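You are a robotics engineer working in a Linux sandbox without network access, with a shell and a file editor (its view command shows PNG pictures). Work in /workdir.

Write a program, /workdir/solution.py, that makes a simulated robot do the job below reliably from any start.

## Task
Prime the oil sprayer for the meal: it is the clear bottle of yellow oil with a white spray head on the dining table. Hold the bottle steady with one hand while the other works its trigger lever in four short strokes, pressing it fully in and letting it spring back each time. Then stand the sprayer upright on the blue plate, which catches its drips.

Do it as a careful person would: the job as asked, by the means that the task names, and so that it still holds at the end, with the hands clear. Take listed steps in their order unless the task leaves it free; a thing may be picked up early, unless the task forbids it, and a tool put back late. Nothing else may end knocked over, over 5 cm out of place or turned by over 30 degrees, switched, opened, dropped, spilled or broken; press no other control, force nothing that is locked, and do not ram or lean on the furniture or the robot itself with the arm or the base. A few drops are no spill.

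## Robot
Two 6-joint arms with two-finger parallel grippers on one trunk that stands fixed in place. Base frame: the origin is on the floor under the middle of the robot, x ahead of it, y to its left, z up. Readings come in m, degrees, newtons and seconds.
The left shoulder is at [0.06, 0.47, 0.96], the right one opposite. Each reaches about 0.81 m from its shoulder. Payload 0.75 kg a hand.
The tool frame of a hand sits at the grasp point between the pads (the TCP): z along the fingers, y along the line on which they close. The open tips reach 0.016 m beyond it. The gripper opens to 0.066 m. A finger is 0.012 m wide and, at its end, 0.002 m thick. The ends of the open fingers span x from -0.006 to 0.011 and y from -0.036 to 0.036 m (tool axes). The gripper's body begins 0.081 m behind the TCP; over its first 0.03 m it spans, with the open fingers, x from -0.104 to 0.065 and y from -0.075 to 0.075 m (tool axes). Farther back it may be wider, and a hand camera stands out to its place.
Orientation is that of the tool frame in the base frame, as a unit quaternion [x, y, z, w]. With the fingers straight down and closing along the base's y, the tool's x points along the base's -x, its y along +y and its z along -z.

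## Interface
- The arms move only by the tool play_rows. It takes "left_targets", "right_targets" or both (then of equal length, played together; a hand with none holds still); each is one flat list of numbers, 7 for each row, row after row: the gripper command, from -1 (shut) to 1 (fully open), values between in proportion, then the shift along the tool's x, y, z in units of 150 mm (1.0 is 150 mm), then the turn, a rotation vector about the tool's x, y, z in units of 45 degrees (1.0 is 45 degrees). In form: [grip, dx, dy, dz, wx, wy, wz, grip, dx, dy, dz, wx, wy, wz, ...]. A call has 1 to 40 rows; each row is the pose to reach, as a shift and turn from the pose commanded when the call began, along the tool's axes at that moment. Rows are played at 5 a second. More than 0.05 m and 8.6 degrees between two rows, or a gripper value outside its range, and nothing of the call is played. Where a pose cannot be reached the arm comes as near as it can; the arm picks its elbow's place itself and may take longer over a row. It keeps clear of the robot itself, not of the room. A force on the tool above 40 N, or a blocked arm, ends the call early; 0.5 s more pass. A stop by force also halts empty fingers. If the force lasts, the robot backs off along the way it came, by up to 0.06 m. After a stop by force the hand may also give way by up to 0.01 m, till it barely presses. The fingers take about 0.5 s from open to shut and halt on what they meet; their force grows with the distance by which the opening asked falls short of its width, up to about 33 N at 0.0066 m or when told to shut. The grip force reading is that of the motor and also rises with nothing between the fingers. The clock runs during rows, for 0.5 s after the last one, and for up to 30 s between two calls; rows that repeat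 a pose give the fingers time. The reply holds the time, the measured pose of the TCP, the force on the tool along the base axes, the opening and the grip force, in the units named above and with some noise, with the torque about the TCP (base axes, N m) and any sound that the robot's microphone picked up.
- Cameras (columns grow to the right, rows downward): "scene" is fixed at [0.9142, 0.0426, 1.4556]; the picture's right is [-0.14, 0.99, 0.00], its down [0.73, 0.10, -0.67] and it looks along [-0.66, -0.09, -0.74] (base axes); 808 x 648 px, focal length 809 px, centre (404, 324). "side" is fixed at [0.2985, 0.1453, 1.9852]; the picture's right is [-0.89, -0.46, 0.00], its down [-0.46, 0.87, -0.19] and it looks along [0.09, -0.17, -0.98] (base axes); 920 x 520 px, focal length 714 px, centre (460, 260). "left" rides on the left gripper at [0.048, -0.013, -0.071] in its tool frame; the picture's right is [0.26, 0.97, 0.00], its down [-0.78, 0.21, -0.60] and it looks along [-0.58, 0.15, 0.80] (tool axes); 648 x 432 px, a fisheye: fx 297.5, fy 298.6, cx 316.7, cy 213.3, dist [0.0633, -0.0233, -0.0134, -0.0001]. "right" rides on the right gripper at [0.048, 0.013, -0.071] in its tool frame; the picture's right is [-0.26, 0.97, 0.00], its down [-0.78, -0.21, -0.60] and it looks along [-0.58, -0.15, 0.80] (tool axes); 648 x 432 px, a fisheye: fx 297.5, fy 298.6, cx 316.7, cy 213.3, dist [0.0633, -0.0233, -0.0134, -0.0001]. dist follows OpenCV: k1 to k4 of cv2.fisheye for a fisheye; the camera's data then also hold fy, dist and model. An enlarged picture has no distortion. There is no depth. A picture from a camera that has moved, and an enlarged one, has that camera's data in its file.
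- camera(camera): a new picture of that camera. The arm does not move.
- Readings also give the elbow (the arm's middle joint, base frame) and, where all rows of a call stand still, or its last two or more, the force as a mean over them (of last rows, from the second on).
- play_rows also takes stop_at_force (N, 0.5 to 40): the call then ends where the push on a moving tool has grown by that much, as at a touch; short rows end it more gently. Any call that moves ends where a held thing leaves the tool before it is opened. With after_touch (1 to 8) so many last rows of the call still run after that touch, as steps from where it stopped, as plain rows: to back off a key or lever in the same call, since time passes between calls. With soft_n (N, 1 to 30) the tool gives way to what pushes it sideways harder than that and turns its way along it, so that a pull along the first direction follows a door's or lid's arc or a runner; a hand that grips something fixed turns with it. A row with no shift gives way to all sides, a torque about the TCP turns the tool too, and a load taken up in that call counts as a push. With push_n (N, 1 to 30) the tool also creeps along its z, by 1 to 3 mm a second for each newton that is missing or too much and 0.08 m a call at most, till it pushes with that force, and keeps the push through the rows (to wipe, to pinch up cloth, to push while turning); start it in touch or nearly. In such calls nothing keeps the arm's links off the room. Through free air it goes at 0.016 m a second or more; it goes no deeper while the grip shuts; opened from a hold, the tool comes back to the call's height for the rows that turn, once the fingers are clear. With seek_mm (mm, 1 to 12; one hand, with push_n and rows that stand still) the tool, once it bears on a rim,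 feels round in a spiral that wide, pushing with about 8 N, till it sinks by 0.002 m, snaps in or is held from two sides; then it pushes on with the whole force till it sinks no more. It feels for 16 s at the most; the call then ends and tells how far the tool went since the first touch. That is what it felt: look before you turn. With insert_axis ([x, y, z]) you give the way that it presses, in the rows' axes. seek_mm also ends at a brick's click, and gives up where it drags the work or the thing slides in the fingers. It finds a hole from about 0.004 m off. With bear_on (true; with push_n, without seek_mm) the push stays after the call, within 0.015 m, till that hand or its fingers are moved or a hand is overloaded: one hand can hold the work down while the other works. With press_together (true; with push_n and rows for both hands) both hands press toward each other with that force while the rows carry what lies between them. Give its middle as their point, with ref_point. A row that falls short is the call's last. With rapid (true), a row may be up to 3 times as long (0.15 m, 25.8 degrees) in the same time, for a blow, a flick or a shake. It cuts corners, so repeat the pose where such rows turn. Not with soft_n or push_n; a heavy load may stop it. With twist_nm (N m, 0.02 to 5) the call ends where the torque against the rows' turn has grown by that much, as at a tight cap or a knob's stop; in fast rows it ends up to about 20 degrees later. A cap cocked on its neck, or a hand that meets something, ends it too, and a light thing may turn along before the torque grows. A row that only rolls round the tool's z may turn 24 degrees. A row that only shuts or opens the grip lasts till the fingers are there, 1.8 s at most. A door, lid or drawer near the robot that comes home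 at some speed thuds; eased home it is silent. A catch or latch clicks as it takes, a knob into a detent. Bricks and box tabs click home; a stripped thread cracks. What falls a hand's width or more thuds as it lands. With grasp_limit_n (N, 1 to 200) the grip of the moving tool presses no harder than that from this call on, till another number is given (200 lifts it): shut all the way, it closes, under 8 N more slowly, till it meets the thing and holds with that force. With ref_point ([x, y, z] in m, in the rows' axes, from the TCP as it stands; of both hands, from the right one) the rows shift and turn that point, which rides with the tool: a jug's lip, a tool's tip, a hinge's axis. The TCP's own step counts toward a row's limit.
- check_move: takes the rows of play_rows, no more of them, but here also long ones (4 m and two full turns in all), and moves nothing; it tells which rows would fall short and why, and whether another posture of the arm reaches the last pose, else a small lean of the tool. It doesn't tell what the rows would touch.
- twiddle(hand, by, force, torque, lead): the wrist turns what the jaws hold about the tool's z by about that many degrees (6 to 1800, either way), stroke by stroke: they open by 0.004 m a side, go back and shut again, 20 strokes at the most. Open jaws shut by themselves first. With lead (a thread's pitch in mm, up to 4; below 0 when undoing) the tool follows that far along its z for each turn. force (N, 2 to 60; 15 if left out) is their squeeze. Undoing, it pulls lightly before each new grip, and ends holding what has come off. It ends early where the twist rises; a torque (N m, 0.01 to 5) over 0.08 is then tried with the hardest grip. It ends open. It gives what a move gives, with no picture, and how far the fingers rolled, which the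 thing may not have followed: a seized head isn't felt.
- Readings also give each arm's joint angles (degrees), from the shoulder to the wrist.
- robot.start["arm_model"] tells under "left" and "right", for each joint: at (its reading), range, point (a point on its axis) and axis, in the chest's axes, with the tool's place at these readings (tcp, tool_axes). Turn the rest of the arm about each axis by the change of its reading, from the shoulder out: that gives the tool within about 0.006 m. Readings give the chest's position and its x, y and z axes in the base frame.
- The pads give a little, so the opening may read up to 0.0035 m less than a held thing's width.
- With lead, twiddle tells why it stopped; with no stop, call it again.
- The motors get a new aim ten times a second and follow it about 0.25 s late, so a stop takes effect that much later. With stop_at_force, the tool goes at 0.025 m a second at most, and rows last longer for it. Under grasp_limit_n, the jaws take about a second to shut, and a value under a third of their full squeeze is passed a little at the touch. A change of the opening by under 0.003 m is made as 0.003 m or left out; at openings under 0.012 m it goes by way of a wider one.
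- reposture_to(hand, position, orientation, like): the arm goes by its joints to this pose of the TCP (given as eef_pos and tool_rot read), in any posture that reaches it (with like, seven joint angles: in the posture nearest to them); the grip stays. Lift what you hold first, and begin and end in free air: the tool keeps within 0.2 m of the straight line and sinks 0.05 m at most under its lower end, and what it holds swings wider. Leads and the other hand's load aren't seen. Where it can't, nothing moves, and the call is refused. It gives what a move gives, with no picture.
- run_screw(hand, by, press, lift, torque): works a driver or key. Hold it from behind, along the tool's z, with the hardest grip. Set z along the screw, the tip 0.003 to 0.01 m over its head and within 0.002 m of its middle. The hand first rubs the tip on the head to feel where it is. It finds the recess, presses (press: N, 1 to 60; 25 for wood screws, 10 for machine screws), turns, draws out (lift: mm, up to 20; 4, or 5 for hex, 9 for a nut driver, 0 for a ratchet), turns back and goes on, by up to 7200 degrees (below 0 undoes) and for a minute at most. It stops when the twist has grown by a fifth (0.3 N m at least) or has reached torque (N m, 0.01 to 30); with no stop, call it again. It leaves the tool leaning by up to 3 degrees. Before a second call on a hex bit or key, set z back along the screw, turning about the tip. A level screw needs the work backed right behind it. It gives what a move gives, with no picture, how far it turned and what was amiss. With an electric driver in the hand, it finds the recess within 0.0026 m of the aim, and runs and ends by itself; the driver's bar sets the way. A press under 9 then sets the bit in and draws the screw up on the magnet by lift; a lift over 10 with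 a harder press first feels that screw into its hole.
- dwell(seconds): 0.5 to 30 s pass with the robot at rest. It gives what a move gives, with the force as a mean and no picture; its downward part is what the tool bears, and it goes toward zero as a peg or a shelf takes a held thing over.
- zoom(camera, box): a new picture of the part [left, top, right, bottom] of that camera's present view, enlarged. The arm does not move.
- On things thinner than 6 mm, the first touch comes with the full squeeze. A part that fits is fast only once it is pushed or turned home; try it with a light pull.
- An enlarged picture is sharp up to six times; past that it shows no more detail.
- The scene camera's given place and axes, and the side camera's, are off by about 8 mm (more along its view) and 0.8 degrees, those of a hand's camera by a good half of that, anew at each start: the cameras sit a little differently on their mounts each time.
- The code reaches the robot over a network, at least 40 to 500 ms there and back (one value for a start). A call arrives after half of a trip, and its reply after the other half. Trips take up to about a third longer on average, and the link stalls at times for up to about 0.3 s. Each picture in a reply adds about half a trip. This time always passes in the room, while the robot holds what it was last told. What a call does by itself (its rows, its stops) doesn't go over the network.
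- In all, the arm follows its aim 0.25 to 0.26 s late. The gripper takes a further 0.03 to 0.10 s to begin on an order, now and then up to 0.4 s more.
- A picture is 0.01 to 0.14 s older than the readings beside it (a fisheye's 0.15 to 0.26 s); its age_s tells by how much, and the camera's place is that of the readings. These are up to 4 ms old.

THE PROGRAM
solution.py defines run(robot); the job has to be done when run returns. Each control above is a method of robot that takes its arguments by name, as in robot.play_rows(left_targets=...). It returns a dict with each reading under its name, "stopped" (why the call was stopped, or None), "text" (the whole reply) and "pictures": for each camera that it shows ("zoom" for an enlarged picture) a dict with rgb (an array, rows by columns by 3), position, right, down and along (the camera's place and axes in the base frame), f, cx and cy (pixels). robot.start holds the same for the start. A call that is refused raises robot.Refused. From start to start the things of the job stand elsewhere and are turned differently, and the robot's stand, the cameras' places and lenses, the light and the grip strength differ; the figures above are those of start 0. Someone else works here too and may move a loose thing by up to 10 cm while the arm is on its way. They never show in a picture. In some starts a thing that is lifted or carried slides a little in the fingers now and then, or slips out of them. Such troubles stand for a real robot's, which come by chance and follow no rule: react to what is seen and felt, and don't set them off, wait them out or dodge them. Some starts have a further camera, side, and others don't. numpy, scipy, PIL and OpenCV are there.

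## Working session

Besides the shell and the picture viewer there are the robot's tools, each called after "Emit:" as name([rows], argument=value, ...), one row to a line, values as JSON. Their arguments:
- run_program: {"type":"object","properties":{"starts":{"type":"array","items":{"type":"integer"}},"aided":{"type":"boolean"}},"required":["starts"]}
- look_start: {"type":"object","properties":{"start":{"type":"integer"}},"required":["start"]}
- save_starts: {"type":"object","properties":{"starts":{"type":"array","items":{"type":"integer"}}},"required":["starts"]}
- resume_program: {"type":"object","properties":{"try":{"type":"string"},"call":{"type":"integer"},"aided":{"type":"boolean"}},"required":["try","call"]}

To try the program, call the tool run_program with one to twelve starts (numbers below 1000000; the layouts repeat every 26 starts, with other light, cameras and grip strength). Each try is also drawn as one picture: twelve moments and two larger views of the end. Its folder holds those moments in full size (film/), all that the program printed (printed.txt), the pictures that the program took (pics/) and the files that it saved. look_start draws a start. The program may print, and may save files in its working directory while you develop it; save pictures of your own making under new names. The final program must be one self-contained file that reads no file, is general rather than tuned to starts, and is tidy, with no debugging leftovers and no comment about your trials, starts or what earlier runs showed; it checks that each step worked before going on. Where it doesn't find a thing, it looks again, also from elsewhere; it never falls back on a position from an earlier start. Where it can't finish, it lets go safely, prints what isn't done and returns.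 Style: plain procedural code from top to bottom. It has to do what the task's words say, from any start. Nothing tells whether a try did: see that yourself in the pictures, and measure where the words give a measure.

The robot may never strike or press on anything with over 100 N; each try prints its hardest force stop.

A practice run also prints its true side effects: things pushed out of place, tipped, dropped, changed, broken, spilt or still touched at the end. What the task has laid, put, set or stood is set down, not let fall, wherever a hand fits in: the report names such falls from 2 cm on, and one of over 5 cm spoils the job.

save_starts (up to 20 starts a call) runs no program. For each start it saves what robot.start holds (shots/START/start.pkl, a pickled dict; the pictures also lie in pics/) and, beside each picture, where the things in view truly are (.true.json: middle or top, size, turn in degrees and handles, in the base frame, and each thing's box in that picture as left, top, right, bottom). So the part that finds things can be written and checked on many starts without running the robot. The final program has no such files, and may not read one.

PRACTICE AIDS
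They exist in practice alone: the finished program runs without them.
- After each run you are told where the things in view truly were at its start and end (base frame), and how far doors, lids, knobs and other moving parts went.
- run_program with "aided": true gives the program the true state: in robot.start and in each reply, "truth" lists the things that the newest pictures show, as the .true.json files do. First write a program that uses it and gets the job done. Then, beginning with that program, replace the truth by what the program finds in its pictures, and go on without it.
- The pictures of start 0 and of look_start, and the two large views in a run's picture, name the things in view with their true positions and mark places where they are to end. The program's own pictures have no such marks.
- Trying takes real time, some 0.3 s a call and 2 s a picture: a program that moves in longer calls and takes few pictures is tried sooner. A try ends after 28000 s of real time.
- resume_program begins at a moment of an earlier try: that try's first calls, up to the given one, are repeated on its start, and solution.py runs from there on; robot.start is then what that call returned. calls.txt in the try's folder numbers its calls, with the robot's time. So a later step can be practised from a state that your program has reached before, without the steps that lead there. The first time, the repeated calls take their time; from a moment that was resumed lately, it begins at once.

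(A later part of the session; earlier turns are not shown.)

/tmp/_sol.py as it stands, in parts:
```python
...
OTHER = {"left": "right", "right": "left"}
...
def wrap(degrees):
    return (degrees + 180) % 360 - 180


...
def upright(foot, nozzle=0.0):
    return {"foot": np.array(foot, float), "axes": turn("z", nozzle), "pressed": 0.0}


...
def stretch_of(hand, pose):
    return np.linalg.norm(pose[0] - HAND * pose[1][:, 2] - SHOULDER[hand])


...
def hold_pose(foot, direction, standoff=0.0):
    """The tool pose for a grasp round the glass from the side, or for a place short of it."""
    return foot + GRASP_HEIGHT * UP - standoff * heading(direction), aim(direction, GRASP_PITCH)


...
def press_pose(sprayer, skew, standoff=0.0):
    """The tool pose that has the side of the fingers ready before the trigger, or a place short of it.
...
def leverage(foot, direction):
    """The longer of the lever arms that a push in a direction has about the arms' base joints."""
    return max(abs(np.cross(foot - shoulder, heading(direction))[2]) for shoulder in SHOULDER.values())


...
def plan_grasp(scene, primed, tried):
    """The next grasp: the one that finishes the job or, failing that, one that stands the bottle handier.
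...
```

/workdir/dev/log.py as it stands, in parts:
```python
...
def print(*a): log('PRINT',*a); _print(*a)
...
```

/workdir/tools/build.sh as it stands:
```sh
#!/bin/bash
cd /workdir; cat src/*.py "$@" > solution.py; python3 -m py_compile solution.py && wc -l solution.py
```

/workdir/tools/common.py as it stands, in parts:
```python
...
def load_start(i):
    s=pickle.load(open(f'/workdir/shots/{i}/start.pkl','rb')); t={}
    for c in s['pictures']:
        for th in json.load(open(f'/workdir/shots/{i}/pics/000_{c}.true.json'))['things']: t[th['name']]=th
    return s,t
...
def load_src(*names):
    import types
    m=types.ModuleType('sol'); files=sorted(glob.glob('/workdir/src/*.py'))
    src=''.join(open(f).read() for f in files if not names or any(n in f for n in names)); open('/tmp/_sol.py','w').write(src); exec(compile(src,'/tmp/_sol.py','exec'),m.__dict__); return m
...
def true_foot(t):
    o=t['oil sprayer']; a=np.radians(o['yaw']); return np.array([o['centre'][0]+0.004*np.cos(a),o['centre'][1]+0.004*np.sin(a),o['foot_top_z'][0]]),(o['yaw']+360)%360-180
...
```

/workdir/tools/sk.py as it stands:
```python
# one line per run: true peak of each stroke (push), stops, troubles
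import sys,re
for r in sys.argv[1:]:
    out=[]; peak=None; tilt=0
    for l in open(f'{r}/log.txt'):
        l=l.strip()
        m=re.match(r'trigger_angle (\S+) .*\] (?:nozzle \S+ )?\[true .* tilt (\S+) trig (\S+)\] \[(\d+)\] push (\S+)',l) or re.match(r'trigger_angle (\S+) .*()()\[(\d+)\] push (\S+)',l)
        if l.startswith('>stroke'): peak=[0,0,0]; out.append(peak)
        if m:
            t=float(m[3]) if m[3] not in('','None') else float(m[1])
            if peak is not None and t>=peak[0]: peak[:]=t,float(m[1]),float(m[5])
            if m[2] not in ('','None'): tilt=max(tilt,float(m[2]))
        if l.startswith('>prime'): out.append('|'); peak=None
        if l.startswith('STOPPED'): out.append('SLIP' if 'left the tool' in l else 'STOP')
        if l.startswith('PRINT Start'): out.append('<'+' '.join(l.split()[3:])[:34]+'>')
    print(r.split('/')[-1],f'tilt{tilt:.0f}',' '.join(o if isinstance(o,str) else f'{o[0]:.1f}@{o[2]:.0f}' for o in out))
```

View /workdir/runs/037_start28/film.png

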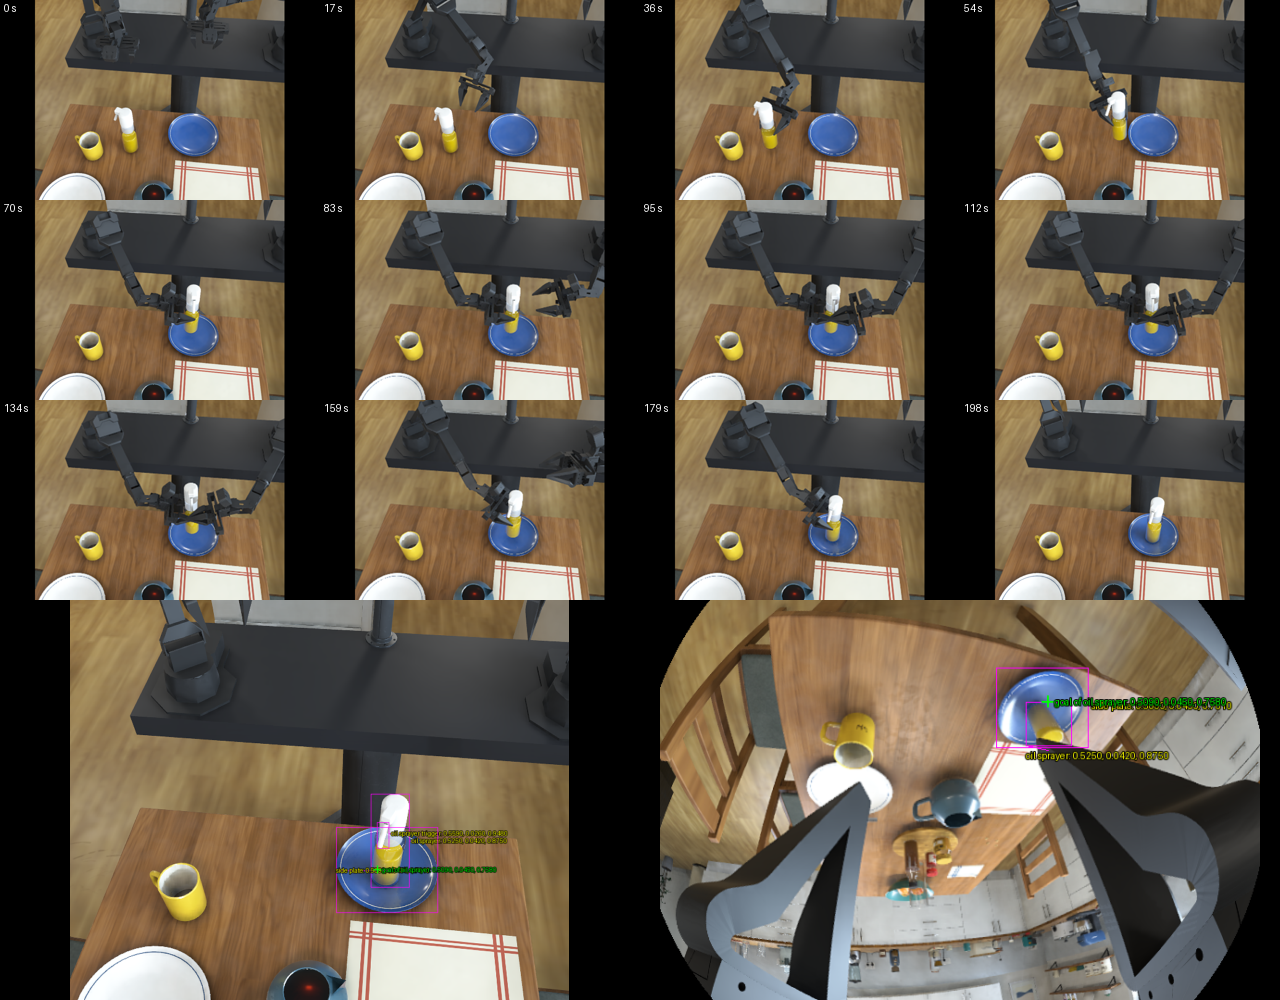

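```bash
cd /workdir; ls runs/037_start28 runs/037_start28/film; cat runs/037_start28/printed.txt; head -30 runs/037_start28/calls.txt
```

```text
runs/037_start28:
calls.txt
film
film.png
pics
printed.txt
solution.py

runs/037_start28/film:
00_0s.png
01_17s.png
02_36s.png
03_54s.png
04_70s.png
05_83s.png
06_95s.png
07_112s.png
08_134s.png
09_159s.png
10_179s.png
11_198s.png
The sprayer is primed and stands on the blue plate.
1 2.2 s reposture_to
2 3.9 s reposture_to
3 4.1 s camera
4 5.5 s camera
5 7.2 s camera
6 16.1 s reposture_to
7 17.3 s reposture_to
8 17.4 s camera
9 18.8 s camera
10 23.1 s play_rows
11 23.3 s camera
12 26.5 s play_rows
13 26.7 s camera
14 29.7 s play_rows
15 29.8 s camera
16 32.0 s play_rows
17 32.2 s camera
18 35.9 s play_rows
19 37.8 s play_rows
20 38.0 s camera
21 42.5 s play_rows
22 42.7 s camera
23 47.5 s play_rows
24 47.7 s camera
25 52.2 s play_rows
26 54.1 s play_rows
27 54.3 s camera
28 59.1 s play_rows
29 59.3 s camera
30 63.9 s play_rows
```

```bash
cd /workdir; export OMP_NUM_THREADS=1 OPENBLAS_NUM_THREADS=1; cat > tools/t_station.py <<'EOF'
import sys,time; sys.path.insert(0,'/workdir/tools')
from common import *
from multiprocessing import Pool
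S=load_src(); SC=pickle.load(open('/workdir/exp/scenes.pkl','rb'))
def one(i):
    s,T=load_start(i); f,nz=true_foot(T); pl=SC[i]['plate']
    sc=S.SimpleNamespace(nozzle=nz,home=SC[i]['foot'],**SC[i]); line=f'{i:2d} {sc.foot[:2].round(2)} P{pl[:2].round(2)}'
    for step in range(4):
        p=S.plan_grasp(sc,False,[])
        line+=f" | {p.hand[0]} {p.grasp}>{p.direction:.0f} {'PLATE' if np.allclose(p.foot,pl) else p.foot[:2].round(2)} c{p.cost:.1f}"
        if p.final:
            skew=S.wrap(sc.nozzle-p.grasp); sp=S.upright(p.foot+S.HOVER*S.UP,p.direction+skew)
            line+=f" skew {skew:.0f} presser {S.stretch_of(S.OTHER[p.hand],S.press_pose(sp,skew)):.3f} holder {S.stretch_of(p.hand,S.hold_pose(p.foot+S.HOVER*S.UP,p.direction)):.3f} lev {S.leverage(p.foot,p.direction+90):.2f}"; break
        sc.foot=p.foot; sc.nozzle+=p.direction-p.grasp
    return line
with Pool(2) as p: print('\n'.join(p.map(one,range(26))))
EOF
timeout 570 python3 tools/t_station.py
```

```text
 0 [ 0.5  -0.11] P[0.52 0.08] | r 55>80 [ 0.5 -0.1] c3.6 skew 90 presser 0.552 holder 0.443 lev 0.48
 1 [ 0.35 -0.21] P[0.55 0.03] | r 130>-25 [ 0.4  -0.12] c7.4 | r 110>75 [ 0.43 -0.1 ] c1.8 skew 90 presser 0.514 holder 0.367 lev 0.45
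 2 [ 0.61 -0.21] P[0.54 0.04] | r -20>92 [0.52 0.02] c5.5 skew -89 presser 0.579 holder 0.557 lev 0.47
 3 [ 0.64 -0.18] P[0.5  0.07] | r 0>78 [ 0.47 -0.1 ] c3.2 skew 89 presser 0.544 holder 0.409 lev 0.47
 4 [ 0.55 -0.13] P[0.52 0.06] | r 30>82 [ 0.5  -0.11] c6.1 skew 88 presser 0.557 holder 0.446 lev 0.52
 5 [ 0.64 -0.17] P[0.52 0.12] | r -5>95 [ 0.49 -0.13] c9.3 | r -20>82 [ 0.49 -0.05] c6.0 skew 92 presser 0.516 holder 0.466 lev 0.47
 6 [ 0.54 -0.04] P[0.49 0.12] | r 75>82 [ 0.46 -0.05] c3.2 skew 96 presser 0.494 holder 0.441 lev 0.47
 7 [ 0.56 -0.11] P[0.51 0.09] | r -15>90 [ 0.49 -0.16] c6.2 | r -25>80 [ 0.49 -0.09] c2.9 skew 88 presser 0.537 holder 0.438 lev 0.47
 8 [ 0.61 -0.13] P[0.51 0.12] | r 45>82 [ 0.49 -0.06] c3.9 skew 88 presser 0.513 holder 0.458 lev 0.47
 9 [ 0.45 -0.06] P[0.47 0.11] | r 70>15 [ 0.45 -0.05] c4.5 | l -35>-78 PLATE c1.7 skew -88 presser 0.543 holder 0.403 lev 0.48
10 [ 0.54 -0.19] P[ 0.48 -0.02] | r -45>88 PLATE c2.5 skew 83 presser 0.465 holder 0.484 lev 0.47
11 [ 0.51 -0.17] P[0.46 0.06] | r 0>-15 [ 0.46 -0.16] c3.6 | r 85>98 [0.45 0.05] c0.9 skew -89 presser 0.484 holder 0.527 lev 0.47
12 [ 0.59 -0.17] P[0.51 0.06] | r -15>15 [ 0.59 -0.17] c7.2 | r -15>95 [0.5  0.04] c4.5 skew 90 presser 0.438 holder 0.559 lev 0.47
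13 [ 0.54 -0.02] P[0.51 0.25] | r 20>20 [ 0.51 -0.  ] c4.4 | l -30>-80 [0.48 0.07] c1.8 skew -88 presser 0.525 holder 0.441 lev 0.46
14 [ 0.61 -0.17] P[0.48 0.03] | r 30>92 [0.47 0.01] c1.0 skew -92 presser 0.534 holder 0.505 lev 0.47
15 [ 0.54 -0.17] P[0.56 0.08] | r -20>85 [ 0.54 -0.17] c11.3 | r -20>82 [ 0.51 -0.09] c8.2 skew 90 presser 0.557 holder 0.467 lev 0.50
16 [ 0.33 -0.17] P[ 0.51 -0.07] | r 120>55 [ 0.58 -0.27] c5.1 | r 0>80 PLATE c1.5 skew 92 presser 0.545 holder 0.461 lev 0.47
17 [ 0.54 -0.14] P[0.53 0.09] | r 85>-20 [ 0.54 -0.14] c8.6 | r 85>85 [ 0.53 -0.08] c5.5 skew 91 presser 0.558 holder 0.499 lev 0.51
18 [ 0.45 -0.11] P[0.46 0.17] | r 5>5 [0.45 0.  ] c4.3 | l -5>-90 [0.45 0.  ] c1.7 skew 91 presser 0.539 holder 0.477 lev 0.47
19 [ 0.32 -0.17] P[ 0.54 -0.03] | r 125>115 [ 0.41 -0.2 ] c5.9 | r -35>85 [ 0.52 -0.04] c1.6 skew 88 presser 0.524 holder 0.506 lev 0.47
20 [ 0.35 -0.13] P[ 0.54 -0.02] | l -55>-65 [0.61 0.13] c4.8 | l -5>-105 [ 0.39 -0.09] c1.8 skew -92 presser 0.307 holder 0.535 lev 0.46
21 [ 0.67 -0.13] P[ 0.5  -0.01] | r 30>10 [ 0.58 -0.16] c10.0 | r 60>88 [ 0.49 -0.02] c0.8 skew 92 presser 0.484 holder 0.493 lev 0.47
22 [ 0.53 -0.06] P[0.49 0.22] | r -5>90 [ 0.49 -0.  ] c4.9 | l -80>-88 [0.49 0.02] c1.8 skew -92 presser 0.488 holder 0.495 lev 0.47
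23 [ 0.3  -0.19] P[0.52 0.02] | r 135>105 [ 0.39 -0.08] c5.5 | l -50>-102 [ 0.39 -0.08] c1.5 skew 91 presser 0.404 holder 0.519 lev 0.47
24 [ 0.52 -0.14] P[0.51 0.07] | r -5>80 [ 0.48 -0.11] c3.9 skew 90 presser 0.549 holder 0.426 lev 0.49
25 [ 0.52 -0.05] P[0.51 0.13] | r 60>82 [ 0.48 -0.05] c5.2 skew 88 presser 0.504 holder 0.459 lev 0.47
```

```bash
cd /workdir; cp solution.py bak/solution_run037.py; tools/build.sh dev/log.py; df -h /workdir | tail -1; du -sh runs
```

```text
1463 solution.py
/dev/vda        252G  8.9G   73G  11% /
5.3G	runs
```

Emit:
run_program(starts=[29,30,31,32,33,36,37,38,41,43,49,50], aided=true)

```text
start 29: the program ran to its end; ended at 190 s after 95 calls; force stops 0; side effects: none; picture: runs/038_start29/film.png
truly, at the start (base frame, m): oil sprayer middle [0.635, -0.182, 0.87], turned -91.0 degrees; oil sprayer trigger middle [0.636, -0.145, 0.943], turned to -0.0 degrees (shut 0.0, open 20.0); side plate middle [0.494, 0.074, 0.761], turned -5.0 degrees
truly, at the end (base frame, m): oil sprayer middle [0.498, 0.07, 0.875], turned -29.0 degrees; oil sprayer trigger middle [0.466, 0.089, 0.948], turned to -0.0 degrees (shut 0.0, open 20.0); side plate middle [0.494, 0.074, 0.761], turned -5.0 degrees
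truly, parts that move: oil sprayer trigger turns from 0 (shut) to 20 (open) degrees: -0 at the start, -0 to 20 on the way, -0 at the end
The sprayer is primed and stands on the blue plate.

start 30: the program ran to its end; ended at 196 s after 104 calls; force stops 0; side effects: none; picture: runs/038_start30/film.png
truly, at the start (base frame, m): oil sprayer middle [0.536, -0.122, 0.87], turned -62.0 degrees; oil sprayer trigger middle [0.519, -0.089, 0.943], turned to -0.0 degrees (shut 0.0, open 20.0); side plate middle [0.51, 0.07, 0.761], turned 90.0 degrees
truly, at the end (base frame, m): oil sprayer middle [0.509, 0.076, 0.875], turned -29.0 degrees; oil sprayer trigger middle [0.476, 0.094, 0.948], turned to -0.0 degrees (shut 0.0, open 20.0); side plate middle [0.51, 0.07, 0.761], turned 90.0 degrees
truly, parts that move: oil sprayer trigger turns from 0 (shut) to 20 (open) degrees: -0 at the start, -0 to 20 on the way, -0 at the end
The sprayer is primed and stands on the blue plate.

start 31: the program ran to its end; ended at 650 s after 320 calls; force stops 0; side effects: none; picture: runs/038_start31/film.png
truly, at the start (base frame, m): oil sprayer middle [0.627, -0.172, 0.87], turned 152.0 degrees; oil sprayer trigger middle [0.66, -0.19, 0.943], turned to -0.0 degrees (shut 0.0, open 20.0); side plate middle [0.51, 0.12, 0.761], turned 90.0 degrees
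truly, at the end (base frame, m): oil sprayer middle [0.514, 0.124, 0.875], turned -4.0 degrees; oil sprayer trigger middle [0.476, 0.127, 0.948], turned to -0.0 degrees (shut 0.0, open 20.0); side plate middle [0.516, 0.144, 0.761], turned 89.0 degrees
truly, parts that move: oil sprayer trigger turns from 0 (shut) to 20 (open) degrees: -0 at the start, -0 to 20 on the way, -0 at the end
Starting again: a move of the right hand was stopped: stopped in row 5 (right hand): the held thing left the tool; the commanded pose is now the measured one
Starting again: the trigger has not sprung back
Starting again: the bottle has slid in the fingers
The sprayer is primed and stands on the blue plate.

start 32: the program ran to its end; ended at 496 s after 270 calls; force stops 0; side effects: none; picture: runs/038_start32/film.png
truly, at the start (base frame, m): oil sprayer middle [0.559, -0.042, 0.87], turned -9.0 degrees; oil sprayer trigger middle [0.522, -0.037, 0.943], turned to -0.0 degrees (shut 0.0, open 20.0); side plate middle [0.51, 0.12, 0.761], turned 90.0 degrees; mug middle [0.624, -0.317, 0.798], turned -110.0 degrees
truly, at the end (base frame, m): oil sprayer middle [0.513, 0.126, 0.875], turned 5.0 degrees; oil sprayer trigger middle [0.476, 0.123, 0.948], turned to -0.0 degrees (shut 0.0, open 20.0); side plate middle [0.51, 0.12, 0.761], turned 90.0 degrees
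truly, parts that move: oil sprayer trigger turns from 0 (shut) to 20 (open) degrees: -0 at the start, -0 to 20 on the way, -0 at the end
Starting again: the bottle has slid in the fingers
Starting again: a move of the left hand was stopped: stopped in row 5 (left hand): the held thing left the tool; the commanded pose is now the measured one
Starting again: a move of the left hand was stopped: stopped in row 7 (left hand): the held thing left the tool; the commanded pose is now the measured one
The sprayer is primed and stands on the blue plate.

start 33: the program ran to its end; ended at 330 s after 142 calls; force stops 0; side effects: none; picture: runs/038_start33/film.png
truly, at the start (base frame, m): oil sprayer middle [0.559, -0.131, 0.87], turned 138.0 degrees; oil sprayer trigger middle [0.587, -0.156, 0.943], turned to -0.0 degrees (shut 0.0, open 20.0); side plate middle [0.51, 0.07, 0.761], turned 90.0 degrees
truly, at the end (base frame, m): oil sprayer middle [0.519, 0.077, 0.875], turned -32.0 degrees; oil sprayer trigger middle [0.487, 0.097, 0.948], turned to -0.0 degrees (shut 0.0, open 20.0); side plate middle [0.51, 0.07, 0.761], turned 90.0 degrees
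truly, parts that move: oil sprayer trigger turns from 0 (shut) to 20 (open) degrees: -0 at the start, -0 to 20 on the way, -0 at the end
The sprayer is primed and stands on the blue plate.

start 36: the program ran to its end; ended at 232 s after 131 calls; force stops 0; side effects: none; picture: runs/038_start36/film.png
truly, at the start (base frame, m): oil sprayer middle [0.545, -0.191, 0.87], turned -142.0 degrees; oil sprayer trigger middle [0.575, -0.167, 0.943], turned to -0.0 degrees (shut 0.0, open 20.0); side plate middle [0.483, -0.018, 0.761], turned -91.0 degrees; mug middle [0.624, -0.367, 0.798], turned -110.0 degrees
truly, at the end (base frame, m): oil sprayer middle [0.481, -0.02, 0.875], turned -2.0 degrees; oil sprayer trigger middle [0.444, -0.019, 0.948], turned to -0.0 degrees (shut 0.0, open 20.0); side plate middle [0.483, -0.018, 0.761], turned -91.0 degrees
truly, parts that move: oil sprayer trigger turns from 0 (shut) to 20 (open) degrees: -0 at the start, -0 to 20 on the way, -0 at the end
The sprayer is primed and stands on the blue plate.

start 37: the program ran to its end; ended at 1095 s after 524 calls; force stops 1, the hardest at 40 N; side effects: none; picture: runs/038_start37/film.png
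truly, at the start (base frame, m): oil sprayer middle [0.536, -0.176, 0.87], turned -169.0 degrees; oil sprayer trigger middle [0.573, -0.169, 0.943], turned to -0.0 degrees (shut 0.0, open 20.0); side plate middle [0.478, 0.054, 0.761], turned -90.0 degrees
truly, at the end (base frame, m): oil sprayer middle [0.48, 0.012, 0.875], turned 4.0 degrees; oil sprayer trigger middle [0.443, 0.009, 0.948], turned to -0.0 degrees (shut 0.0, open 20.0); side plate middle [0.476, 0.045, 0.761], turned -88.0 degrees
truly, parts that move: oil sprayer trigger turns from 0 (shut) to 20 (open) degrees: -0 at the start, -0 to 20 on the way, -0 at the end
Starting again: the bottle has slid in the fingers
Starting again: the free hand does not find the trigger
Starting again: the trigger does not point to the side of the holding hand
Starting again: the bottle has slid in the fingers
Starting again: the trigger does not point to the side of the holding hand
Starting again: the trigger does not point to the side of the holding hand
Starting again: the trigger does not point to the side of the holding hand
Starting again: a move of the left hand was stopped: stopped in row 6 (left hand): the held thing left the tool; the commanded pose is now the measured one
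Starting again: the trigger does not point to the side of the holding hand
Starting again: the bottle has slid in the fingers
The sprayer is primed and stands on the blue plate.

start 38: the program ran to its end; ended at 343 s after 174 calls; force stops 0; side effects: none; picture: runs/038_start38/film.png
truly, at the start (base frame, m): oil sprayer middle [0.594, -0.167, 0.87], turned -135.0 degrees; oil sprayer trigger middle [0.62, -0.14, 0.943], turned to -0.0 degrees (shut 0.0, open 20.0); side plate middle [0.51, 0.07, 0.761], turned 90.0 degrees
truly, at the end (base frame, m): oil sprayer middle [0.504, 0.075, 0.875], turned -21.0 degrees; oil sprayer trigger middle [0.469, 0.088, 0.948], turned to -0.0 degrees (shut 0.0, open 20.0); side plate middle [0.51, 0.07, 0.761], turned 90.0 degrees
truly, parts that move: oil sprayer trigger turns from 0 (shut) to 20 (open) degrees: -0 at the start, -0 to 20 on the way, -0 at the end
Starting again: the left arm finds no way: it found no way there; nothing moved
The sprayer is primed and stands on the blue plate.

start 41: the program ran to its end; ended at 267 s after 148 calls; force stops 0; side effects: none; picture: runs/038_start41/film.png
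truly, at the start (base frame, m): oil sprayer middle [0.543, -0.187, 0.87], turned 145.0 degrees; oil sprayer trigger middle [0.574, -0.209, 0.943], turned to -0.0 degrees (shut 0.0, open 20.0); side plate middle [0.56, 0.07, 0.761], turned 90.0 degrees; mug middle [0.674, -0.367, 0.798], turned -110.0 degrees
truly, at the end (base frame, m): oil sprayer middle [0.565, 0.084, 0.875], turned -42.0 degrees; oil sprayer trigger middle [0.538, 0.109, 0.948], turned to -0.0 degrees (shut 0.0, open 20.0); side plate middle [0.56, 0.07, 0.761], turned 90.0 degrees
truly, parts that move: oil sprayer trigger turns from 0 (shut) to 20 (open) degrees: -0 at the start, -0 to 20 on the way, -0 at the end
The sprayer is primed and stands on the blue plate.

start 43: the program ran to its end; ended at 574 s after 359 calls; force stops 7, the hardest at 40 N; side effects: oil sprayer tipped; oil sprayer was dropped, not set down; oil sprayer was not pressed home; oil sprayer was let fall 10 cm into its place; picture: runs/038_start43/film.png
truly, at the start (base frame, m): oil sprayer middle [0.526, -0.168, 0.87], turned 101.0 degrees; oil sprayer trigger middle [0.533, -0.205, 0.943], turned to -0.0 degrees (shut 0.0, open 20.0); side plate middle [0.525, 0.064, 0.761], turned 0.0 degrees
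truly, at the end (base frame, m): oil sprayer middle [0.579, -0.203, 0.778], turned -172.0 degrees; oil sprayer trigger middle [0.621, -0.27, 0.759], turned to -0.0 degrees (shut 0.0, open 20.0); side plate middle [0.531, 0.064, 0.761], turned -7.0 degrees
truly, parts that move: oil sprayer trigger turns from 0 (shut) to 20 (open) degrees: -0 at the start, -0 to 20 on the way, -0 at the end
Starting again: the trigger does not go fully in
Starting again: a move of the left hand was stopped: stopped in row 5 (left hand): the held thing left the tool; the commanded pose is now the measured one
Starting again: the sprayer is not where it was
Starting again: the sprayer is not where it was
Starting again: the sprayer is not where it was
Starting again: the sprayer is not where it was
Starting again: the sprayer is not where it was
Starting again: the sprayer is not where it was
Starting again: the sprayer is not where it was
Starting again: the sprayer is not where it was
Not done: 2 of the 4 strokes are missing.
Not done: the sprayer is not seen standing on the blue plate.

start 49: the program ran to its end; ended at 319 s after 151 calls; force stops 0; side effects: none; picture: runs/038_start49/film.png
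truly, at the start (base frame, m): oil sprayer middle [0.318, -0.196, 0.87], turned -109.0 degrees; oil sprayer trigger middle [0.33, -0.16, 0.943], turned to -0.0 degrees (shut 0.0, open 20.0); side plate middle [0.526, 0.006, 0.761], turned -47.0 degrees; mug middle [0.322, -0.418, 0.798], turned -155.0 degrees; tea jug middle [0.653, -0.378, 0.807], turned -115.0 degrees
truly, at the end (base frame, m): oil sprayer middle [0.535, 0.008, 0.875], turned -29.0 degrees; oil sprayer trigger middle [0.502, 0.027, 0.948], turned to -0.0 degrees (shut 0.0, open 20.0); side plate middle [0.526, 0.006, 0.761], turned -47.0 degrees; mug middle [0.322, -0.418, 0.798], turned -155.0 degrees
truly, parts that move: oil sprayer trigger turns from 0 (shut) to 20 (open) degrees: -0 at the start, -0 to 20 on the way, -0 at the end
The sprayer is primed and stands on the blue plate.

start 50: the program ran to its end; ended at 195 s after 113 calls; force stops 0; side effects: none; picture: runs/038_start50/film.png
truly, at the start (base frame, m): oil sprayer middle [0.519, -0.131, 0.87], turned -95.0 degrees; oil sprayer trigger middle [0.523, -0.094, 0.943], turned to -0.0 degrees (shut 0.0, open 20.0); side plate middle [0.51, 0.07, 0.761], turned 90.0 degrees
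truly, at the end (base frame, m): oil sprayer middle [0.508, 0.08, 0.875], turned -38.0 degrees; oil sprayer trigger middle [0.479, 0.103, 0.948], turned to -0.0 degrees (shut 0.0, open 20.0); side plate middle [0.51, 0.07, 0.761], turned 90.0 degrees
truly, parts that move: oil sprayer trigger turns from 0 (shut) to 20 (open) degrees: -0 at the start, -0 to 20 on the way, -0 at the end
The sprayer is primed and stands on the blue plate.
```

```bash
cd /workdir; python3 tools/sk.py runs/038_*; grep -n "STOPPED\|PRINT\|plan_grasp\|>prime\|>stroke\|>set_down\|SOUND" runs/038_start43/log.txt | cut -c1-200 | head -50
```

```text
038_start29 tilt5 | 20.0@8 19.6@8 20.0@8 20.0@8
038_start30 tilt2 | 20.0@16 20.0@16 20.0@16 20.0@16
038_start31 tilt4 SLIP <a move of the right hand was stopp> | -0.0@8 <the trigger has not sprung back> | 20.0@16 20.0@16 20.0@16 <the bottle has slid in the fingers>
038_start32 tilt4 <the bottle has slid in the fingers> SLIP SLIP <a move of the left hand was stoppe> SLIP <a move of the left hand was stoppe> | 20.0@14 20.0@14 20.0@14 20.0@14
038_start33 tilt5 | 20.0@14 20.0@14 20.0@14 20.0@14
038_start36 tilt7 | 19.4@12 20.0@12 20.0@12 20.0@12
038_start37 tilt11 | 20.0@18 20.0@16 20.0@16 <the bottle has slid in the fingers> | <the free hand does not find the tr> STOP <the trigger does not point to the > <the bottle has slid in the fingers> <the trigger does not point to the > <the trigger does not point to the > <the trigger does not point to the > SLIP <a move of the left hand was stoppe> <the trigger does not point to the > <the bottle has slid in the fingers> | 20.0@18
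038_start38 tilt6 | 20.0@10 20.0@12 20.0@12 <the left arm finds no way: it foun> | 20.0@8
038_start41 tilt10 | 20.0@8 20.0@8 19.9@8 20.0@10
038_start43 tilt7 | 20.0@23 STOP 20.0@27 2.6@25 STOP 3.5@25 STOP 20.0@27 STOP 20.0@29 STOP 20.0@30 <the trigger does not go fully in> STOP STOP SLIP <a move of the left hand was stoppe> <the sprayer is not where it was> <the sprayer is not where it was> <the sprayer is not where it was> <the sprayer is not where it was> <the sprayer is not where it was> <the sprayer is not where it was> <the sprayer is not where it was> <the sprayer is not where it was>
038_start49 tilt4 | 20.0@19 20.0@19 20.0@19 20.0@19
038_start50 tilt7 | 20.0@22 20.0@22 20.0@22 20.0@22
9:plan_grasp namespace(hand='right', grasp=(10), foot=array([0.5128499, 0.048931 , 0.75     ]), direction=(92.5), final=True, cost=(9.388126344858861))
58:>prime #34
75:  >stroke #45 left -1.0
84:    STOPPED play_rows stopped in row 4 (right hand): the force on the tool passed its limit at 40 N (the readings are from after the stop); the commanded pose is now the measured one | t: 110.6
97:  >stroke #67 left -1.0
105:  >stroke #77 left -1.0
106:    STOPPED play_rows stopped in row 4 (right hand): the force on the tool passed its limit at 40 N (the readings are from after the stop); the commanded pose is now the measured one | t: 134.8
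120:  >stroke #84 left -1.0
121:    STOPPED play_rows stopped in row 4 (right hand): the force on the tool passed its limit at 40 N (the readings are from after the stop); the commanded pose is now the measured one | t: 145.8
135:  >stroke #91 left -1.0
138:    STOPPED play_rows stopped in row 4 (right hand): the force on the tool passed its limit at 40 N (the readings are from after the stop); the commanded pose is now the measured one | t: 162.5
153:  >stroke #103 left -1.0
155:    STOPPED play_rows stopped in row 3 (right hand): the force on the tool passed its limit at 40 N (the readings are from after the stop); the commanded pose is now the measured one | t: 178.3
172:  >stroke #115 left -1.0
174:PRINT Starting again: the trigger does not go fully in
189:  STOPPED play_rows stopped in row 5 (right hand): the force on the tool passed its limit at 40 N (the readings are from after the stop); the commanded pose is now the measured one | t: 212.6
202:>set_down #127
203:  STOPPED play_rows stopped in row 7 (right hand): the force on the tool passed its limit at 40 N (the readings are from after the stop); the commanded pose is now the measured one | t: 215.9
244:plan_grasp namespace(hand='left', grasp=(-85), foot=array([ 0.507, -0.019,  0.75 ]), direction=(-92.5), final=True, cost=(3.1843073475163726))
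285:  STOPPED play_rows stopped in row 5 (left hand): the held thing left the tool; the commanded pose is now the measured one | t: 300.5
295:PRINT Starting again: a move of the left hand was stopped: stopped in row 5 (left hand): the held thing left the tool; the commanded pose is now the measured one
319:plan_grasp namespace(hand='right', grasp=(35), foot=array([0.50503553, 0.052771  , 0.75      ]), direction=(92.5), final=True, cost=(8.41565621548769))
325:PRINT Starting again: the sprayer is not where it was
348:plan_grasp namespace(hand='right', grasp=(10), foot=array([0.50309638, 0.0547194 , 0.75      ]), direction=(92.5), final=True, cost=(8.498494232473272))
354:PRINT Starting again: the sprayer is not where it was
377:plan_grasp namespace(hand='right', grasp=(85), foot=array([ 0.52384775, -0.18699331,  0.75      ]), direction=(-35), final=False, cost=(9.370061622533235))
383:PRINT Starting again: the sprayer is not where it was
406:plan_grasp namespace(hand='right', grasp=(-20), foot=array([ 0.493, -0.105,  0.75 ]), direction=(80.0), final=True, cost=(4.222204594472444))
412:PRINT Starting again: the sprayer is not where it was
435:plan_grasp namespace(hand='right', grasp=(-20), foot=array([ 0.493, -0.109,  0.75 ]), direction=(82.5), final=True, cost=(6.5793632632571075))
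441:PRINT Starting again: the sprayer is not where it was
464:plan_grasp namespace(hand='right', grasp=(30), foot=array([0.50503553, 0.052771  , 0.75      ]), direction=(92.5), final=True, cost=(9.113157868592186))
470:PRINT Starting again: the sprayer is not where it was
493:plan_grasp namespace(hand='right', grasp=(35), foot=array([0.50503553, 0.052771  , 0.75      ]), direction=(92.5), final=True, cost=(9.817554337823738))
499:PRINT Starting again: the sprayer is not where it was
522:plan_grasp namespace(hand='right', grasp=(85), foot=array([ 0.52418437, -0.186925  ,  0.75      ]), direction=(-35), final=False, cost=(9.95301822120565))
528:PRINT Starting again: the sprayer is not where it was
551:PRINT Not done: 2 of the 4 strokes are missing.
552:PRINT Not done: the sprayer is not seen standing on the blue plate.
```

View /workdir/runs/038_start43/film.png

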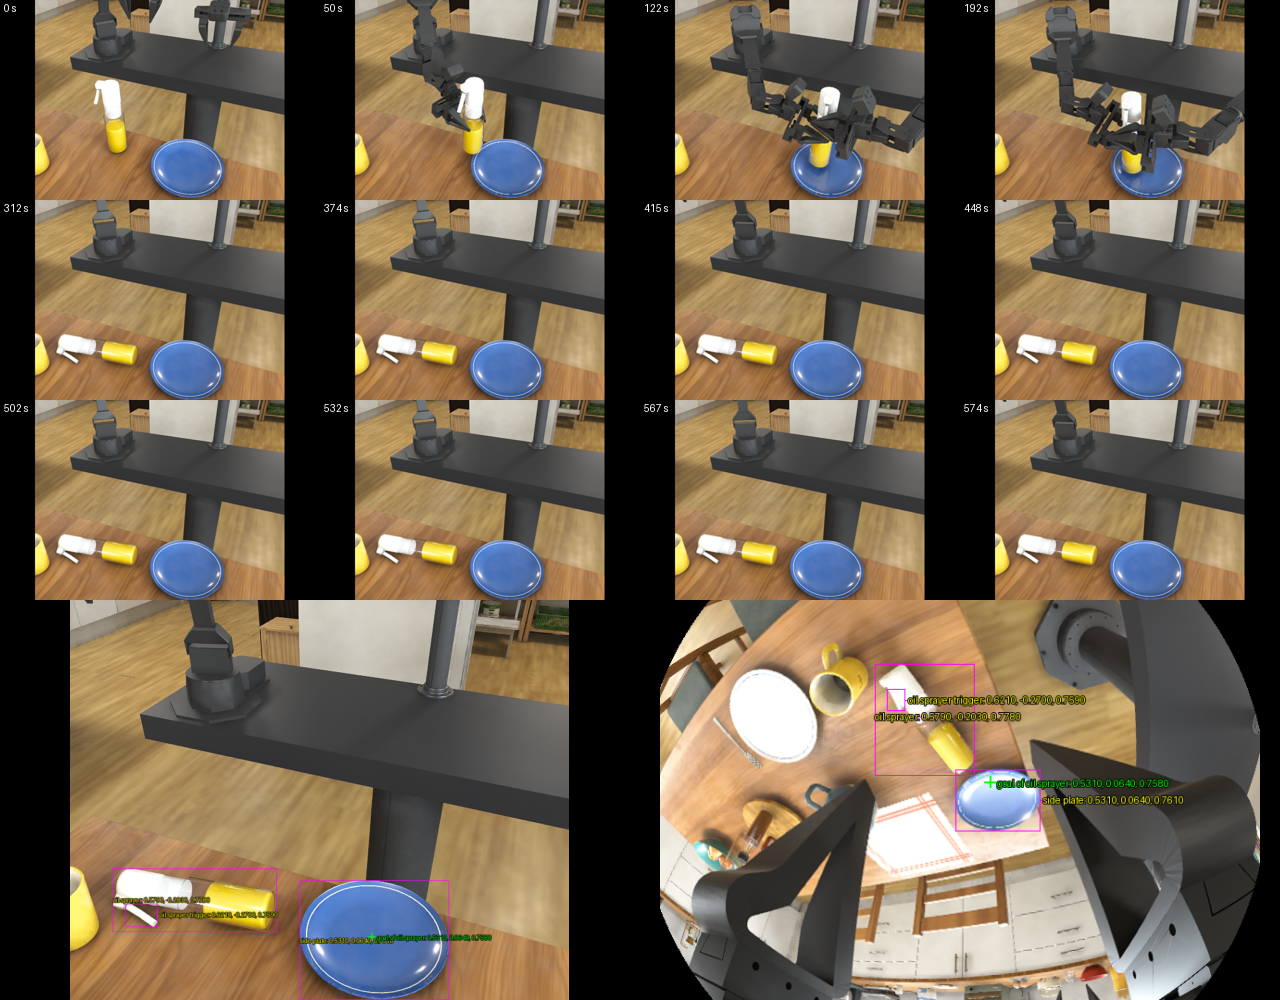

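```bash
cd /workdir; sed -n '58,135p' runs/038_start43/log.txt | cut -c1-260 | grep -v "^ *fit"
```

```text
>prime #34
  >approach_trigger #34 left -97.03
    travel l [0.53  0.132 1.162] F[-15   4  -4] o0.0659 err [1.2 0.2 1.7] q[20.9, 14.8, 0.0, 80.6, -102.7, -49.3, 68.7] t66.4
    travel l [0.496 0.146 0.938] F[ 3 -2  4] o0.0659 err [2.  0.4 2.1] q[20.8, 25.8, 0.0, 97.8, -103.1, -49.6, 68.9] t67.5
    drive l [0.492 0.135 0.921] F[ 2  0 -2] o0.0659 err [-1.3  0.3 -2.4] [0.2 0.5 0. ] t72.1 [true (0.512,0.041,0.760) nz 5 tilt 3 trig -0.0]
    sight_trigger [20] foot [0.5181 0.0388 0.7617] lean [-2.4  1.1] nz -4.1 q [0.47, 0.96, 0.45, 0.13, 0.15]
    set_grip l [0.492 0.135 0.921] F[ 2  0 -2] o0.0 [true (0.512,0.041,0.760) nz 5 tilt 3 trig -0.0]
    drive l [0.593 0.085 0.934] F[-11   4   0] o0.0 err [-1.6 -1.1 -2. ] [ 0.   0.3 -0.3] t78.7 [true (0.512,0.041,0.760) nz 5 tilt 3 trig -0.0]
  <approach_trigger [0.5977 0.0311 0.9366]
  trigger_angle 1.175699660704724 grip point in tool [ 8.7  0.1 -2.7] axis [-55.3  -0.3 -15. ] nozzle -89.6 [true (0.512,0.041,0.760) nz 5 tilt 3 trig -0.0] [21] push 8.0 F [11.0, 4.0] o0.0561 
  drive l [0.598 0.035 0.933] F[16 -8 -3] o0.0 err [-0.3 -0.  -3.5] [ 0.  -0.   0.1] t82.3 [true (0.512,0.041,0.760) nz 5 tilt 3 trig -0.0]
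  drive l [0.598 0.035 0.934] F[ 2 -1 -1] o0.0 err [ 0.1  0.2 -2.5] [0.1 0.3 0.1] t84.2 [true (0.512,0.041,0.760) nz 5 tilt 3 trig -0.0]
  travel l [0.598 0.035 0.934] F[-2  0  0] o0.0 err [ 0.1 -0.   0.2] q[25.4, 56.2, 0.0, 56.9, -82.6, -54.8, 71.1] t85.0
  >stroke #45 left -1.0
    trigger_angle 11.267851474829884 grip point in tool [ 8.4  0.2 -2.8] axis [-55.3   0.2 -14.9] nozzle -87.5 [true (0.507,0.046,0.760) nz 6 tilt 3 trig 12.1] [22] push 8.0 F [9.0, 22.0] o0.0563 
    trigger_angle 11.593082757430757 grip point in tool [ 8.4  0.1 -2.9] axis [-55.3   0.3 -14.9] nozzle -86.7 [true (0.507,0.046,0.761) nz 6 tilt 3 trig 12.6] [23] push 10.1 F [10.0, 18.0] o0.0561 
    trigger_angle 14.192984188833385 grip point in tool [ 8.3  0.2 -2.8] axis [-55.3   0.2 -14.9] nozzle -87.2 [true (0.507,0.045,0.762) nz 6 tilt 3 trig 16.0] [24] push 12.6 F [9.0, 11.0] o0.0561 
    trigger_angle 15.973390273398444 grip point in tool [ 8.   0.2 -2.8] axis [-55.4   0.9 -14.7] nozzle -87.7 [true (0.509,0.045,0.762) nz 6 tilt 4 trig 17.9] [25] push 14.8 F [14.0, 10.0] o0.0563 
    trigger_angle 17.6691693991352 grip point in tool [ 7.8  0.2 -3. ] axis [-55.4   1.4 -14.5] nozzle -87.7 [true (0.509,0.044,0.762) nz 6 tilt 5 trig 19.8] [26] push 16.8 F [10.0, 12.0] o0.0563 
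    trigger_angle 18.281503794136185 grip point in tool [ 7.5  0.2 -3. ] axis [-55.4   1.9 -14.5] nozzle -87.9 [true (0.509,0.044,0.761) nz 6 tilt 5 trig 20.0] [27] push 18.8 F [10.0, 27.0] o0.0565 
    trigger_angle 18.282204760642035 grip point in tool [ 7.3  0.2 -3.1] axis [-55.4   2.5 -14.4] nozzle -88.1 [true (0.508,0.044,0.761) nz 7 tilt 6 trig 20.0] [28] push 20.8 F [17.0, 28.0] o0.0567 
    trigger_angle 18.50809022982347 grip point in tool [ 7.1  0.1 -3.1] axis [-55.4   2.8 -14.3] nozzle -88.2 [true (0.508,0.044,0.761) nz 6 tilt 6 trig 20.0] [29] push 22.8 F [33.0, 14.0] o0.0567 
    STOPPED play_rows stopped in row 4 (right hand): the force on the tool passed its limit at 40 N (the readings are from after the stop); the commanded pose is now the measured one | t: 110.6
left_eef_pos: [0.5603, 0.0427, 0.9348]
left_tool_rot: [0.523, 0.535, -0.496, 0.442]
left_force: [2.1, 4.1, -0.5]
left_wrist_torque: [-0.19, 0.06, -0.32]
left_opening: 0.0
left_gripper_force: 24.2
left_joint angles: [24.2, 56.4, 0.0, 56.8, -87.8, -67.5, 71.6]
left_elbow: [0.3182, 0.3541, 1.0
    trigger_angle 0.9793535607472321 grip point in tool [ 6.9  0.1 -3.2] axis [-55.4   3.3 -14.2] nozzle -90.2 [true (0.500,0.049,0.758) nz 8 tilt 7 trig 0.6] [30] push 24.8 F [5.0, 4.0] o0.0567 
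  trigger_angle 0.25904491236938987 grip point in tool [ 6.8  0.1 -3. ] axis [-55.4   3.2 -14.4] nozzle -89.1 [true (0.517,0.036,0.761) nz 5 tilt 5 trig -0.0] [31] push 24.8 F [1.0, 14.0] o0.0567 
  drive l [0.6   0.029 0.942] F[14 -6 -1] o0.0 err [ 0.3 -2.7 -0.2] [ 0.  -0.3  0.3] t117.0 [true (0.517,0.036,0.761) nz 5 tilt 5 trig -0.0]
  travel l [0.6   0.029 0.941] F[-1  1  0] o0.0 err [-0.2  0.  -0.4] q[26.0, 56.3, 0.0, 55.1, -83.3, -53.9, 72.3] t117.9
  >stroke #67 left -1.0
    trigger_angle 18.94062380976564 grip point in tool [ 6.6  0.2 -3.1] axis [-55.3   3.7 -14.6] nozzle -89.3 [true (0.511,0.043,0.761) nz 5 tilt 5 trig 20.0] [32] push 24.8 F [16.0, 15.0] o0.0569 
    trigger_angle 19.09283569874552 grip point in tool [ 6.2  0.1 -3.3] axis [-55.2   4.6 -14.5] nozzle -89.7 [true (0.511,0.043,0.760) nz 5 tilt 6 trig 20.0] [33] push 26.8 F [25.0, 25.0] o0.0573 
  trigger_angle -0.10020954843692076 grip point in tool [ 6.2  0.1 -3.2] axis [-55.1   4.5 -15.1] nozzle -89.7 [true (0.519,0.034,0.759) nz 4 tilt 5 trig -0.0] [34] push 24.8 F [2.0, 6.0] o0.0571 
  drive l [0.605 0.028 0.938] F[10 -4 -1] o0.0 err [ 2.9  1.1 -1.8] [0.1 0.3 0.6] t128.6 [true (0.519,0.034,0.759) nz 4 tilt 5 trig -0.0]
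  drive l [0.601 0.026 0.936] F[-10   4  -1] o0.0 err [-0.4 -0.6 -4.6] [ 0.3 -0.1  0.1] t130.4 [true (0.519,0.034,0.759) nz 4 tilt 5 trig -0.0]
  drive l [0.6   0.026 0.939] F[-5  1 -2] o0.0 err [-1.3 -0.1 -1.1] [-0.1  0.3 -0.4] t132.3 [true (0.519,0.034,0.759) nz 4 tilt 5 trig -0.0]
  travel l [0.6   0.026 0.939] F[-4  2  0] o0.0 err [-0.1 -0.1  0. ] q[26.0, 57.5, 0.0, 53.2, -84.0, -54.4, 73.8] t133.1
  >stroke #77 left -1.0
    STOPPED play_rows stopped in row 4 (right hand): the force on the tool passed its limit at 40 N (the readings are from after the stop); the commanded pose is now the measured one | t: 134.8
left_eef_pos: [0.5673, 0.0368, 0.9379]
left_tool_rot: [0.528, 0.537, -0.486, 0.444]
left_force: [-8.1, 8.9, 0.9]
left_wrist_torque: [0.03, 0.04, -0.43]
left_opening: 0.0
left_gripper_force: 24.4
left_joint angles: [24.6, 57.6, 0.0, 53.1, -89.5, -66.3, 73.8]
left_elbow: [0.319, 0.3511, 1.071
    trigger_angle 7.069475412812069 grip point in tool [ 6.2  0.1 -3.2] axis [-55.2   4.6 -14.7] nozzle -89.6 [true (0.506,0.043,0.755) nz 7 tilt 6 trig 2.6] [35] push 24.8 F [12.0, 18.0] o0.0571 
  trigger_angle -0.681148961854576 grip point in tool [ 6.3  0.1 -3.2] axis [-54.8   4.2 -16.1] nozzle -89.7 [true (0.524,0.031,0.760) nz 3 tilt 4 trig -0.0] [36] push 24.8 F [15.0, 6.0] o0.0571 
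  drive l [0.605 0.019 0.939] F[-13   6   1] o0.0 err [-1.4 -3.1 -0.6] [-0.2  0.2  0.1] t141.4 [true (0.524,0.031,0.760) nz 3 tilt 4 trig -0.0]
  drive l [0.606 0.021 0.941] F[-6  3  2] o0.0 err [-0.5 -1.5  1.2] [ 0.1 -0.2 -0.1] t143.3 [true (0.524,0.031,0.759) nz 3 tilt 4 trig -0.0]
  travel l [0.606 0.021 0.941] F[-9  5  0] o0.0 err [-0.  -0.   0.1] q[26.4, 59.0, 0.0, 49.9, -85.2, -53.6, 75.6] t144.1
  >stroke #84 left -1.0
    STOPPED play_rows stopped in row 4 (right hand): the force on the tool passed its limit at 40 N (the readings are from after the stop); the commanded pose is now the measured one | t: 145.8
left_eef_pos: [0.5742, 0.0326, 0.94]
left_tool_rot: [0.526, 0.538, -0.483, 0.448]
left_force: [-1.1, 4.9, 1.0]
left_wrist_torque: [-0.03, -0.08, -0.48]
left_opening: 0.0
left_gripper_force: 24.5
left_joint angles: [24.8, 59.0, 0.0, 49.9, -89.9, -65.5, 75.4]
left_elbow: [0.3209, 0.349, 1.064
    trigger_angle 6.503944521586726 grip point in tool [ 6.3  0.1 -3.3] axis [-54.9   4.3 -16. ] nozzle -89.9 [true (0.514,0.038,0.754) nz 5 tilt 5 trig 3.5] [37] push 24.8 F [5.0, 18.0] o0.0571 
  trigger_angle 0.2638753191541859 grip point in tool [ 6.4  0.2 -3. ] axis [-54.1   3.7 -18.6] nozzle -91.3 [true (0.528,0.027,0.758) nz 1 tilt 3 trig -0.0] [38] push 24.8 F [4.0, 22.0] o0.0569 
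  drive l [0.609 0.012 0.937] F[-22  12   1] o0.0 err [-2.1 -2.5  0.3] [0.2 0.3 0.1] t152.3 [true (0.528,0.028,0.759) nz 1 tilt 3 trig -0.0]
  drive l [0.61  0.012 0.934] F[18 -8 -2] o0.0 err [-0.3 -1.5 -2.1] [ 0.1 -0.   0.2] t154.1 [true (0.528,0.028,0.759) nz 1 tilt 3 trig -0.0]
  travel l [0.61  0.012 0.934] F[-5  3  0] o0.0 err [-0.1 -0.  -0.3] q[26.9, 61.8, 0.0, 45.5, -86.3, -52.6, 77.6] t154.9
  >stroke #91 left -1.0
```

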